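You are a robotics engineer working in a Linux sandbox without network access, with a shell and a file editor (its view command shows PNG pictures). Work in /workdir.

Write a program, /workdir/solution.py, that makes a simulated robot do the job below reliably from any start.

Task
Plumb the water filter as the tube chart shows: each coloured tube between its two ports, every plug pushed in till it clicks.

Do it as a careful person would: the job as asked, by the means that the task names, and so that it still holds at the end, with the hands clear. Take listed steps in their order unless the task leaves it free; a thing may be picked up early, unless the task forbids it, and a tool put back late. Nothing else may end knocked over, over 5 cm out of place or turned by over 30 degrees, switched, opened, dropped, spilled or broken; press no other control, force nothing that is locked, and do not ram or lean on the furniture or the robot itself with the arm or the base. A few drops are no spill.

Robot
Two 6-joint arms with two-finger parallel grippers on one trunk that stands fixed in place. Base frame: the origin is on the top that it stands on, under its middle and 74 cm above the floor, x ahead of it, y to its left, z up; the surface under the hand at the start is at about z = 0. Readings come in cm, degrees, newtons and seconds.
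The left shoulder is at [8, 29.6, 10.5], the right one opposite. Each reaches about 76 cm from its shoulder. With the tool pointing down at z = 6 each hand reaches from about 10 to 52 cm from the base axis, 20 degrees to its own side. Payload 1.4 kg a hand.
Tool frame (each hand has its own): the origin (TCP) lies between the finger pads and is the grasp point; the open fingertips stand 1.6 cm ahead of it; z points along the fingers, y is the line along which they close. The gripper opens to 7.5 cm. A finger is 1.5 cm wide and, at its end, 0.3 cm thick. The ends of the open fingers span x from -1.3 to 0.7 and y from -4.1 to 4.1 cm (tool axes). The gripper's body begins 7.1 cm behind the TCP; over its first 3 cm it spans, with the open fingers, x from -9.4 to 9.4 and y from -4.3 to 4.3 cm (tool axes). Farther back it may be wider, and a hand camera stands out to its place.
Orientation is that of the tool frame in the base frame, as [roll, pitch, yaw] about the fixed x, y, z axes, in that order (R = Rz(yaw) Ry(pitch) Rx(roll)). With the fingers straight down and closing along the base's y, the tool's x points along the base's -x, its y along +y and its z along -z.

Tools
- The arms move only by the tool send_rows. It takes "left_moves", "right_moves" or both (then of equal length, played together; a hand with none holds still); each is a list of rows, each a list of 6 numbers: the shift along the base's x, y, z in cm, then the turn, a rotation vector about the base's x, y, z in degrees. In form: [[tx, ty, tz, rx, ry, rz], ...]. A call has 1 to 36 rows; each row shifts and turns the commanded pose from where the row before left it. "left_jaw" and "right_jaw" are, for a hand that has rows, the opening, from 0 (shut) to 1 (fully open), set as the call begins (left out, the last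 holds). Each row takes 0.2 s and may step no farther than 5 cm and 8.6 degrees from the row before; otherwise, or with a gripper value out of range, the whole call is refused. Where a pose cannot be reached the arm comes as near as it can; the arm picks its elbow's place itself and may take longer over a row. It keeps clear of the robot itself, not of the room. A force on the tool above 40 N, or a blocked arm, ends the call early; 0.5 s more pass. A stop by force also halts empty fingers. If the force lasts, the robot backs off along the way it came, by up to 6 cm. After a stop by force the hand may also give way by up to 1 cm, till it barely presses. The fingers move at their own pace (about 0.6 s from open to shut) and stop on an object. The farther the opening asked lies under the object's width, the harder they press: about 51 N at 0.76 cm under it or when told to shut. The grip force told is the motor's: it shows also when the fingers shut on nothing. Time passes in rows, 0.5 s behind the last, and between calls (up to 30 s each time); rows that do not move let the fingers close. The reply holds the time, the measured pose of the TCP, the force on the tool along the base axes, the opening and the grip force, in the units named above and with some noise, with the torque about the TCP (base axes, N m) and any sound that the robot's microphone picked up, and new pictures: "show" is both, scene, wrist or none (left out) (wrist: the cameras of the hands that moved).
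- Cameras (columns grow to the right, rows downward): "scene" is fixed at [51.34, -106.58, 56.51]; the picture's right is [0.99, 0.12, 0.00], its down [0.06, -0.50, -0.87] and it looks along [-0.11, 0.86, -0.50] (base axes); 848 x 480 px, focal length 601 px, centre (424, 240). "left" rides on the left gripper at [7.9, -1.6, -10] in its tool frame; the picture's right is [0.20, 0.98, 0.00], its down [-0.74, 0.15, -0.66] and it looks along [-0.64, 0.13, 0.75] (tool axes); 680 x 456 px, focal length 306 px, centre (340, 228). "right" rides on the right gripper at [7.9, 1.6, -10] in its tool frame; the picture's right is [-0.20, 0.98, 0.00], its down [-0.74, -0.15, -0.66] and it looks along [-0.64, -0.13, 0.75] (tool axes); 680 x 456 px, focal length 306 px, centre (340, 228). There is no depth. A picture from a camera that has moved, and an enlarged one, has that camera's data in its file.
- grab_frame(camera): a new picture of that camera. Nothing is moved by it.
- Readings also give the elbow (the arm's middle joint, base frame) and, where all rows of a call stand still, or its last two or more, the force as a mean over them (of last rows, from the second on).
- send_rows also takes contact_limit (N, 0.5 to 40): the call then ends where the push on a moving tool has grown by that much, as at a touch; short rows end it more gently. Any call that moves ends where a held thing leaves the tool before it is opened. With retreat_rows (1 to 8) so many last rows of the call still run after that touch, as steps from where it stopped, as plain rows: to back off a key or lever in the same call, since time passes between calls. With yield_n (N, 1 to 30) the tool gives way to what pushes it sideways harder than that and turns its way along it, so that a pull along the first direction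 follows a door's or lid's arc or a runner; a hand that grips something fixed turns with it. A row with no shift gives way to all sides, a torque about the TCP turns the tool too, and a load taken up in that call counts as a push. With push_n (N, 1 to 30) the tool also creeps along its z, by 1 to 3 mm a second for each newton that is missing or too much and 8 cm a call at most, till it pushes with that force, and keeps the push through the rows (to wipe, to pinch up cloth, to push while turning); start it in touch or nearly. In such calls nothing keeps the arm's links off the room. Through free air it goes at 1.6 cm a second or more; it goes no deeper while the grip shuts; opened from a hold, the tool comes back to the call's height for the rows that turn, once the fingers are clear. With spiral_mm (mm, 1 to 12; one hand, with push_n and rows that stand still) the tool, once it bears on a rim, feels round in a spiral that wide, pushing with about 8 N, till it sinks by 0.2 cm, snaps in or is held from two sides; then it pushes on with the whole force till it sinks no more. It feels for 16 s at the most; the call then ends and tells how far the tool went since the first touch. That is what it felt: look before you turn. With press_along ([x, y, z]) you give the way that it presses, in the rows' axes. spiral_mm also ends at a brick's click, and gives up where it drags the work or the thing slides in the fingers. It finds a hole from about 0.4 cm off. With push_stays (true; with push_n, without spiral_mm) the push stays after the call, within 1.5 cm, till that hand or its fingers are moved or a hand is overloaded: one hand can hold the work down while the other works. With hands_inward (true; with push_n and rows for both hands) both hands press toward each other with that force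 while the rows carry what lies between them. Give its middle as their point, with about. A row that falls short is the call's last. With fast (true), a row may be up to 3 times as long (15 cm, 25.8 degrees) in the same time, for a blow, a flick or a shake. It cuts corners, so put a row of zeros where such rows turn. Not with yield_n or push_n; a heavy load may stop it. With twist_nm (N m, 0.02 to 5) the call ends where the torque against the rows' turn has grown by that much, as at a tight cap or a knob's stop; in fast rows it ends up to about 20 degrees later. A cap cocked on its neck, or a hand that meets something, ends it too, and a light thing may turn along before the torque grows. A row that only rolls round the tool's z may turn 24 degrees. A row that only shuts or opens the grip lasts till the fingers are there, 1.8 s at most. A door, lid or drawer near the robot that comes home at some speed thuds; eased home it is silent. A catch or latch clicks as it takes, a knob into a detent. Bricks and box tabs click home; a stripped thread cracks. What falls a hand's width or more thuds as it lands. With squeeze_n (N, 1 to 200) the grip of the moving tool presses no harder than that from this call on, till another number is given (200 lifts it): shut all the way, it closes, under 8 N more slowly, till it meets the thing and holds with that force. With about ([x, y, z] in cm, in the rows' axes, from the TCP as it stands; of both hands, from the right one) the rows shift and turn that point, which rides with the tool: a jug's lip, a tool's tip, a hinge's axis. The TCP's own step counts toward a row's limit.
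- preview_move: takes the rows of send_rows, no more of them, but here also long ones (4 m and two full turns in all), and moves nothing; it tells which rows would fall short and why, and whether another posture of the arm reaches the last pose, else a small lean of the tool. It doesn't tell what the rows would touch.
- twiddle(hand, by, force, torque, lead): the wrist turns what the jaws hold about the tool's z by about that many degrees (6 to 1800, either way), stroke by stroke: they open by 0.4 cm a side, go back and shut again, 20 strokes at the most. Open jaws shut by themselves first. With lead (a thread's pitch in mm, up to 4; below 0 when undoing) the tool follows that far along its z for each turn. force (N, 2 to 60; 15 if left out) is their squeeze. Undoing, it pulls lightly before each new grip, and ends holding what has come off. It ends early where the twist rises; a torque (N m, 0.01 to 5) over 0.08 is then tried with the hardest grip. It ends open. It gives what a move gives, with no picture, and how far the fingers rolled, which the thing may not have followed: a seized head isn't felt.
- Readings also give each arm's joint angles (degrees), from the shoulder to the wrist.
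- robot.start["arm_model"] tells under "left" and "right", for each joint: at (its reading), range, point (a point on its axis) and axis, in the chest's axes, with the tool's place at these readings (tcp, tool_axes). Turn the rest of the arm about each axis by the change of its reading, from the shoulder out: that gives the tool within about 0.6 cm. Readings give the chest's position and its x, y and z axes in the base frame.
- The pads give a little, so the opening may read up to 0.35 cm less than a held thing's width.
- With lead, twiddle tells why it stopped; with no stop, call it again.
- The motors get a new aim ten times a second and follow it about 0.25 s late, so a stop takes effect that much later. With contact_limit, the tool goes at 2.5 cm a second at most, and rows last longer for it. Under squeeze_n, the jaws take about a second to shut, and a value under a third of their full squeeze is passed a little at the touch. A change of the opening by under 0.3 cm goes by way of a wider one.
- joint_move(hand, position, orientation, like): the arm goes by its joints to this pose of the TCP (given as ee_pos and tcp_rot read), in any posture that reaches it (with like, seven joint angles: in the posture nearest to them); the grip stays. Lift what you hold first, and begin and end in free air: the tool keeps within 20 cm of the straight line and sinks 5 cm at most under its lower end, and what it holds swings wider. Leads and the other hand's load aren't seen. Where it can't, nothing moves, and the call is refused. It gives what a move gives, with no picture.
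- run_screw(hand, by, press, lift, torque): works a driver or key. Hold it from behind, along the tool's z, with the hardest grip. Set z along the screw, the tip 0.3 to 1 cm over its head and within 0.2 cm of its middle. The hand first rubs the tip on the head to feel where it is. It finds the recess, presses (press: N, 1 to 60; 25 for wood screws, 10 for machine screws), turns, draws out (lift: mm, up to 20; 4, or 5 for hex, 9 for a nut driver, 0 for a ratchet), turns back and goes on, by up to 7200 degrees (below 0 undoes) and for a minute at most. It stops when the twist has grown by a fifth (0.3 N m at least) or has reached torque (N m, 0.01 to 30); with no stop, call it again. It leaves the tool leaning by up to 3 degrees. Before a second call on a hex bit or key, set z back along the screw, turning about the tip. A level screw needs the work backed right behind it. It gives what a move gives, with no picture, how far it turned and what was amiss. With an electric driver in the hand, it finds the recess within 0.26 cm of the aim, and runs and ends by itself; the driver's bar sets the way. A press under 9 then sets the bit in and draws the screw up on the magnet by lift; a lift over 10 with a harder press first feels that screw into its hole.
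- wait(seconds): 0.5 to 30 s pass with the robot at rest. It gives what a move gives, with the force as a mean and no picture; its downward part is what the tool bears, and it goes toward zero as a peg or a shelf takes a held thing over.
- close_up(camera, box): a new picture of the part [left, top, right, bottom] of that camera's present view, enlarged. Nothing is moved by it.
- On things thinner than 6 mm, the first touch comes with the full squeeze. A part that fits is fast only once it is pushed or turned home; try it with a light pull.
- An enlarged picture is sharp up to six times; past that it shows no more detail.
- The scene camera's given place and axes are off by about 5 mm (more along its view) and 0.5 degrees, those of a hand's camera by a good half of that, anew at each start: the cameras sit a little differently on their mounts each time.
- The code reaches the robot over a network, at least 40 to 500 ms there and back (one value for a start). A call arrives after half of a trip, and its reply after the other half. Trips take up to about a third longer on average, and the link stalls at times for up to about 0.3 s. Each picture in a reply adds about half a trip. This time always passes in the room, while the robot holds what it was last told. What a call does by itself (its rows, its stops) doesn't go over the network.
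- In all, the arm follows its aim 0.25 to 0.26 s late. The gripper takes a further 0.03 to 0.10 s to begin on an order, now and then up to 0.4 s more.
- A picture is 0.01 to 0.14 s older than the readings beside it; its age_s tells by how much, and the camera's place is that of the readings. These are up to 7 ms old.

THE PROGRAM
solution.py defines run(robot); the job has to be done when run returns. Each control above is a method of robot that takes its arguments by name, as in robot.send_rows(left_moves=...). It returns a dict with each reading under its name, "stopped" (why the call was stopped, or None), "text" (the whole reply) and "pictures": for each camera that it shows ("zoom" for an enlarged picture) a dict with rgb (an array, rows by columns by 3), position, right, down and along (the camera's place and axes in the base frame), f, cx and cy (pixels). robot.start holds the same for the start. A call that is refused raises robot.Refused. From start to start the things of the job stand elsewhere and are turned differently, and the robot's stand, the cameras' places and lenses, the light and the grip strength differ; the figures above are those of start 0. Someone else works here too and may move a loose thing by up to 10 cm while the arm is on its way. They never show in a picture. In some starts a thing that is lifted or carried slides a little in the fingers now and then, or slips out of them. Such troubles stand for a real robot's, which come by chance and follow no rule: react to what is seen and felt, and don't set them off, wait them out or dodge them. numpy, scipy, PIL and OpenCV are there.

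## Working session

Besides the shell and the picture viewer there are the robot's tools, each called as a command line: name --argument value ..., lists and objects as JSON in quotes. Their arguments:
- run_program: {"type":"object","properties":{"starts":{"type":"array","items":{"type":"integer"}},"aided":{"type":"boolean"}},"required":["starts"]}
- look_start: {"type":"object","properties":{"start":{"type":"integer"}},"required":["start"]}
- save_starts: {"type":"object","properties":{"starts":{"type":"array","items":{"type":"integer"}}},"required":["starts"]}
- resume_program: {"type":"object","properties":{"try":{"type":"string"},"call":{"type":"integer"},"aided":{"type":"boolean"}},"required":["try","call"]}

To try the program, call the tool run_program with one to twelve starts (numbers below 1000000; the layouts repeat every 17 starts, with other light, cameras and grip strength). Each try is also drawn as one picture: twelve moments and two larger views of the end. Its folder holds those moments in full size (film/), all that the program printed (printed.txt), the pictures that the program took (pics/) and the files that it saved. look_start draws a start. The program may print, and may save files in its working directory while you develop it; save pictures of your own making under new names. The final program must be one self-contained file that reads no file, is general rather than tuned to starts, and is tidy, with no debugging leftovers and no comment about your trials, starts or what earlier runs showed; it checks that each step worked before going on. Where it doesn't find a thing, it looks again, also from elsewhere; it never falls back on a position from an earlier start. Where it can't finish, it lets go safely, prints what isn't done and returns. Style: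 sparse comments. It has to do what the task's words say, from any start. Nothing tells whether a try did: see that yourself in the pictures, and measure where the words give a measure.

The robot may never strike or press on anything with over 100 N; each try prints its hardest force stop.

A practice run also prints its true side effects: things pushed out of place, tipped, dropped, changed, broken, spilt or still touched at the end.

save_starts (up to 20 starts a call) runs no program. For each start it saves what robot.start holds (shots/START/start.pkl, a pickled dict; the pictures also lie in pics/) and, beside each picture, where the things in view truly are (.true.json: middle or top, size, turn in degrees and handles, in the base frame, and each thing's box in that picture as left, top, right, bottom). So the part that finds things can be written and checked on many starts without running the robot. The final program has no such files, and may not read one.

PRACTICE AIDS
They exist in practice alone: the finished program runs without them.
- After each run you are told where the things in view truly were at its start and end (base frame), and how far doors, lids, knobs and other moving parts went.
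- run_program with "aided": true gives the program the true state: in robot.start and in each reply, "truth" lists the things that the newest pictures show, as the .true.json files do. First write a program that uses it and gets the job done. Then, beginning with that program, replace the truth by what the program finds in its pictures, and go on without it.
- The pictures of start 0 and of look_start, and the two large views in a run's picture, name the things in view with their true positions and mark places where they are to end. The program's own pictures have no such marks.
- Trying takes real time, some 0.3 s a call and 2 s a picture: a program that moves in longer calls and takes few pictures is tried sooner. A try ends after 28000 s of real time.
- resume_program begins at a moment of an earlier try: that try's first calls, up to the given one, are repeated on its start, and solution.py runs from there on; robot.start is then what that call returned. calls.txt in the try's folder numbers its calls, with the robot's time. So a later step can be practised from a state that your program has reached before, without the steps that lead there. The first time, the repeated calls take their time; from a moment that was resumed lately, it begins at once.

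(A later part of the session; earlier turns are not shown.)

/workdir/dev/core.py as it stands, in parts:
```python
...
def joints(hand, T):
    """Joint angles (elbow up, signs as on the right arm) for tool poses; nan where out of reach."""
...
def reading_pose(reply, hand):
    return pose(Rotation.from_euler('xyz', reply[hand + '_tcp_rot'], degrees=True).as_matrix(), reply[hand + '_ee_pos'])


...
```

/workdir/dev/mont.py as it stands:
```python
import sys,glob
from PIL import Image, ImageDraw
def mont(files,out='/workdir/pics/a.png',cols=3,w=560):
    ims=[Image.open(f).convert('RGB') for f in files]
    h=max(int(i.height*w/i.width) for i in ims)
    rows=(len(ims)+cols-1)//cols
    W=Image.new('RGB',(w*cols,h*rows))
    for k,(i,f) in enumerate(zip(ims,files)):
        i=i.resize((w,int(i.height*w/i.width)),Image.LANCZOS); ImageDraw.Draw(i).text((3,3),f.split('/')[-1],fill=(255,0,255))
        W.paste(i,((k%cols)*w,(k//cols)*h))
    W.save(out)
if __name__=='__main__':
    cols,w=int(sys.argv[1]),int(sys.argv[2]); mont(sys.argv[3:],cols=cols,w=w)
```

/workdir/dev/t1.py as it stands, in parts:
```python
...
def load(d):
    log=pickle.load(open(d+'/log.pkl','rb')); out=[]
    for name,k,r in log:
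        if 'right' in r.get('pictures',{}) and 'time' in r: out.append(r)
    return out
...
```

```bash
cd /workdir; cat runs/008_start2/solution.py; cat dev/xl.py | head -60; cat runs/010_start2/solution.py
```

```text
import sys,time,io,contextlib; sys.path.insert(0,'/workdir/dev')
from xl import *
def run(robot):
  x=X(robot)
  with open('moves.txt','w') as f, contextlib.redirect_stdout(f):
    q=ik('left',x.T('left'))
    x.jgo(fk('left',[q[0],-15,110,80,90,0]),h='left')
    x.jgo(fk('left',[-5,-22,88,85,90,0]),h='left')
    q=ik('right',x.T())
    x.jgo(fk('right',[q[0],-20,100,82,90,0]),jaw=0)
    for q in [(-10,-15,92,85,130,-95),(25,-15,92,85,135,-100),(45,-5,85,85,130,-95),(0,-25,105,84,90,0),(-50,-15,92,85,45,100),(-20,-15,92,85,50,95),(15,-15,92,85,45,100)]:
        x.jgo(fk('right',q),show='wrist')
    x.call('grab_frame',camera='scene')
  x.save()
from kin import *
import pickle
np.set_printoptions(precision=2,suppress=True,linewidth=200)
def meas(r,h): return pose(Rot.from_euler('xyz',r[h+'_tcp_rot'],degrees=True).as_matrix(),r[h+'_ee_pos'])
def project(p,P):
    d=np.asarray(P,float)-p['position']; z=d@p['along']
    return np.stack([p['cx']+p['f']*(d@p['right'])/z,p['cy']+p['f']*(d@p['down'])/z],-1)
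class X:
    def __init__(s,robot):
        s.rb=robot; s.r=robot.start; s.log=[]
    def T(s,h='right'): return meas(s.r,h)
    def call(s,name,**k):
        r=getattr(s.rb,name)(**k)
        if 'time' in r: s.r=r
        s.log.append((name,k,r)); return r
    def rows(s,A,B,step=3.,turn=6.):
        d=B[:3,3]-A[:3,3]; v=rotvec(B[:3,:3]@A[:3,:3].T)
        n=int(max(1,np.ceil(np.linalg.norm(d)/step),np.ceil(np.linalg.norm(v)/turn)))
        return [list(map(float,np.r_[d,v]/n))]*n
    def go(s,B,h='right',jaw=None,step=3.,turn=6.,rest=1,quiet=False,**k):
        rows=s.rows(s.T(h),B,step,turn)+[[0.]*6]*rest
        while rows:
            kk=dict(k) if len(rows)<=36 else {a:b for a,b in k.items() if a!='show'}
            if jaw is not None: kk[h+'_jaw']=jaw
            r=s.call('send_rows',**{h+'_moves':rows[:36]},**kk); rows=rows[36:]
            if r['stopped']: break
        T=s.T(h)
        if not quiet: print('go',B[:3,3],'err',T[:3,3]-B[:3,3],rotvec(T[:3,:3]@B[:3,:3].T),'F',r[h+'_wrist_force'],'w',r[h+'_grip_width'],r['stopped'],[l for l in r['text'].split('\n') if not l.startswith(('left_','right_','chest','time','right joints','left joints'))])
        return r
    def zoom(s,cam,p,P,half):
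        u=project(p,P); H,W=p['rgb'].shape[:2]; hx=half*W/H
        u=np.clip(u,[hx,half],[W-hx,H-half])
        return s.call('close_up',camera=cam,box=[int(u[0]-hx),int(u[1]-half),int(u[0]+hx),int(u[1]+half)])
    def save(s): pickle.dump(s.log,open('log.pkl','wb'))
def tool_for(a,az_or_y,theta):
    """plug axis a, closing axis y, theta = angle of a from tool z toward tool x"""
    y=unit(az_or_y); a=unit(a)
    z=rotv(-theta*y)@a
    return np.stack([np.cross(y,z),y,z],1)
def pick_R(a,alpha):
    # alpha>0: camera side down, tip points to -x ; theta=-(90-alpha)
    a=unit(a); z=np.sin(np.radians(alpha))*a+np.cos(np.radians(alpha))*np.array([0,0,-1.])
    x=-np.cos(np.radians(alpha))*a+np.sin(np.radians(alpha))*np.array([0,0,-1.])
    return np.stack([x,np.cross(z,x),z],1)
def put_R(az,theta):
    h=np.array([np.cos(np.radians(az)),np.sin(np.radians(az)),0]); d=np.array([0,0,-1.]); t=np.radians(-theta)
    z=np.cos(t)*d+np.sin(t)*h; x=-np.sin(t)*d+np.cos(t)*h
    return np.stack([x,np.cross(z,x),z],1)
PORTS=dict(FEED=(-5.4,17.7),SO=(-8.6,11.1),CO=(-8.6,4.2),PO=(-8.6,-2.8),WASTE=(-8.6,-8.9),PURE=(-8.6,-12.8),TAP=(-3.6,-17.5),DRAIN=(8.6,-17.5),MI=(8.3,-10.7),PI=(8.3,-2.8),CI=(8.3,4.2),SI=(8.3,11.1))
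CAM_T={'right':pose(np.array([[-0.2030,0.9792,0],[-0.7387,-0.1532,-0.6564],[-0.6427,-0.1333,0.7544]]).T,[7.9,1.6,-10])}
def jrows(h,A,B,step=3.5,turn=7.):
    qa,qb=ik(h,A),ik(h,B)
    Ts=[fk(h,qa+(qb-qa)*t) for t in np.linspace(0,1,21)]
    L=max(max(np.linalg.norm(b[:3,3]-a[:3,3])/step,np.linalg.norm(rotvec(b[:3,:3]@a[:3,:3].T))/turn) for a,b in zip(Ts,Ts[1:]))
    n=max(1,int(np.ceil(20*L)))
    Ts=[fk(h,qa+(qb-qa)*t) for t in np.linspace(0,1,n+1)]
    return [list(map(float,np.r_[b[:3,3]-a[:3,3],rotvec(b[:3,:3]@a[:3,:3].T)])) for a,b in zip(Ts,Ts[1:])],Ts
def jgo(s,B,h='right',jaw=None,rest=2,**k):
    rows=jrows(h,s.T(h),B)[0]+[[0.]*6]*rest
    while rows:
import sys; sys.path.insert(0,'/workdir/dev')
from e1 import *
def run(robot):
  rb,arm=setup(robot,2)
  try:
    room=arm.room; cal=arm.cal
    r=rb.grab_frame(camera='scene'); P=tplugs(r,'yellow')
    m,a,_=max(P,key=lambda p:p[0][0]); m[2]=.75
    T=table_grasps(m,a,np.array(90.),np.array(0.))
    arm.travel(cal.reading(shifted(T,6*UP)),gap=3.2); arm.settle(shifted(T,6*UP))
    arm.slide(T); arm.settle(T); arm.grip(0)
    arm.slide(shifted(arm.tool,13*UP))
    m2=np.array([17,-58,.75]); a2=heading(-135.)
    T2=table_grasps(m2,a2,np.array(90.),np.array(0.))
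    arm.travel(cal.reading(shifted(T2,13*UP)))
    arm.slide(shifted(T2,.2*UP)); arm.settle(shifted(T2,.1*UP)); arm.grip(3.2)
    arm.slide(shifted(T2,10*UP)); r=rb.grab_frame(camera='scene'); P=tplugs(r,'yellow'); print([p[:2] for p in P])
    m,a,_=min(P,key=lambda p:p[0]@np.cross(UP,a2)); m[2]=.75
    T=table_grasps(m,a,np.array(-45.),np.array(0.)); print(cal.reading(T),room.clearance(cal.reading(T),3))
    arm.travel(cal.reading(shifted(T,5*UP))); arm.settle(shifted(T,5*UP)); arm.look()
    arm.slide(T); print('off',arm.settle(T)); F(arm,'down'); arm.look(); scene_zoom(rb,m+3*UP,12)
    arm.grip(0); F(arm,'grip'); r=rb.grab_frame(camera='scene'); print([p[:2] for p in tplugs(r,'yellow')])
    grip=apply(inverse(arm.tool),m),arm.tool[:3,:3].T@a; print(grip)
    arm.close_up(m,2.5)
    arm.slide(shifted(arm.tool,13*UP)); F(arm,'up'); arm.close_up(apply(arm.tool,grip[0]),2.5)
    port=apply(cal.board,PORT_XYZ[2])
    T=upright_grasps(port+UP*(PLUG_TIP+3),grip,np.array(10.)); print(cal.reading(T))
    arm.travel(cal.reading(shifted(T,4*UP))); arm.slide(T); print(arm.settle(T)); F(arm,'hover'); print('calls',len(rb.log))
    arm.look(); arm.close_up(apply(arm.tool,grip[0]),2.5); r=scene_zoom(rb,port+8*UP,14); r=scene_zoom(rb,port+3*UP,5)
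    r=rb.grab_frame(camera='scene'); print(port,apply(arm.tool,grip[0]),[p[2] for p in tplugs(r,'yellow')])
    pickle.dump(grip,open('/workdir/dev/grip.pkl','wb'))
  finally: rb.save()
```

```bash
cd /workdir; python3 dev/mont.py 2 760 runs/010_start2/pics/044_scene.png runs/013_start2/pics/046_scene.png runs/016_start2/pics/081_scene.png runs/016_start2/pics/116_scene.png; python3 - <<'E'
import pickle,sys
sys.path.insert(0,'dev')
from core import *
np.set_printoptions(precision=0,suppress=True)
for s in range(17):
    r=pickle.load(open(f'shots/{s}/start.pkl','rb')); print(s,joints('left',reading_pose(r,'left')),joints('right',reading_pose(r,'right')),r['left_ee_pos'],r['right_ee_pos'])
E
```

```text
0 [-11.   4. 102.  74.  90. -11.] [-62.  21.  80.  78.  90. -62.] [29.95, 24.27, 11.94] [18.88, -62.78, 12.14]
1 [-0. 25. 78. 77. 90. -0.] [-59.   2. 104.  75.  91. -58.] [39.79, 29.64, 10.49] [15.93, -53.68, 12.14]
2 [-0. 25. 76. 80. 90. -1.] [-62.  21.  80.  78.  91. -62.] [39.68, 29.66, 11.71] [18.82, -62.82, 12.16]
3 [-0.  4. 99. 77. 90. -0.] [-53.   3. 102.  75.  91. -53.] [30.51, 29.69, 13.03] [18.71, -52.88, 12.2]
4 [-0. 25. 76. 80. 90. -0.] [-62.  21.  80.  78.  91. -62.] [39.57, 29.7, 11.7] [18.86, -62.79, 12.16]
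5 [-0. 25. 78. 78. 90. -0.] [ 0. 26. 74. 82. 90.  0.] [39.74, 29.64, 10.87] [39.83, -29.7, 12.34]
6 [ -0.   4. 100.  76.  90.  -0.] [ 0. 26. 72. 83. 90.  0.] [30.63, 29.64, 12.63] [39.88, -29.7, 12.67]
7 [ -0.   4. 100.  76.  90.  -0.] [ 0. 26. 72. 83. 90.  0.] [30.54, 29.72, 12.67] [39.87, -29.71, 12.82]
8 [-0. 25. 76. 80. 90. -0.] [-62.  21.  80.  78.  90. -62.] [39.66, 29.65, 11.71] [18.82, -62.71, 12.15]
9 [-0.  4. 98. 78. 90. -0.] [-52.   3. 102.  75.  90. -52.] [30.48, 29.67, 13.41] [19.01, -52.78, 12.22]
10 [-0. 25. 76. 79. 90. -0.] [ 0. 26. 74. 81. 90.  0.] [39.66, 29.66, 11.46] [39.89, -29.67, 12.15]
11 [-11.   4. 100.  76.  90. -11.] [-57.   2. 103.  74.  91. -57.] [29.81, 24.28, 12.75] [16.95, -53.77, 12.22]
12 [-0. 25. 76. 80. 90. -0.] [-62.  21.  80.  78.  91. -62.] [39.82, 29.67, 11.73] [18.85, -62.82, 12.17]
13 [ -0.   4. 100.  77.  90.  -0.] [ 0. 26. 72. 83. 90.  0.] [30.52, 29.68, 12.8] [39.84, -29.65, 12.69]
14 [-0. 25. 74. 81. 90. -0.] [-62.  21.  80.  78.  91. -62.] [39.76, 29.65, 12.34] [18.89, -62.79, 12.13]
15 [-0. 25. 76. 80. 90. -0.] [-62.  21.  80.  78.  90. -62.] [39.66, 29.67, 11.74] [18.98, -62.77, 12.14]
16 [-0. 25. 76. 80. 90. -0.] [-62.  21.  80.  78.  91. -62.] [39.68, 29.67, 11.71] [18.89, -62.8, 12.15]
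```

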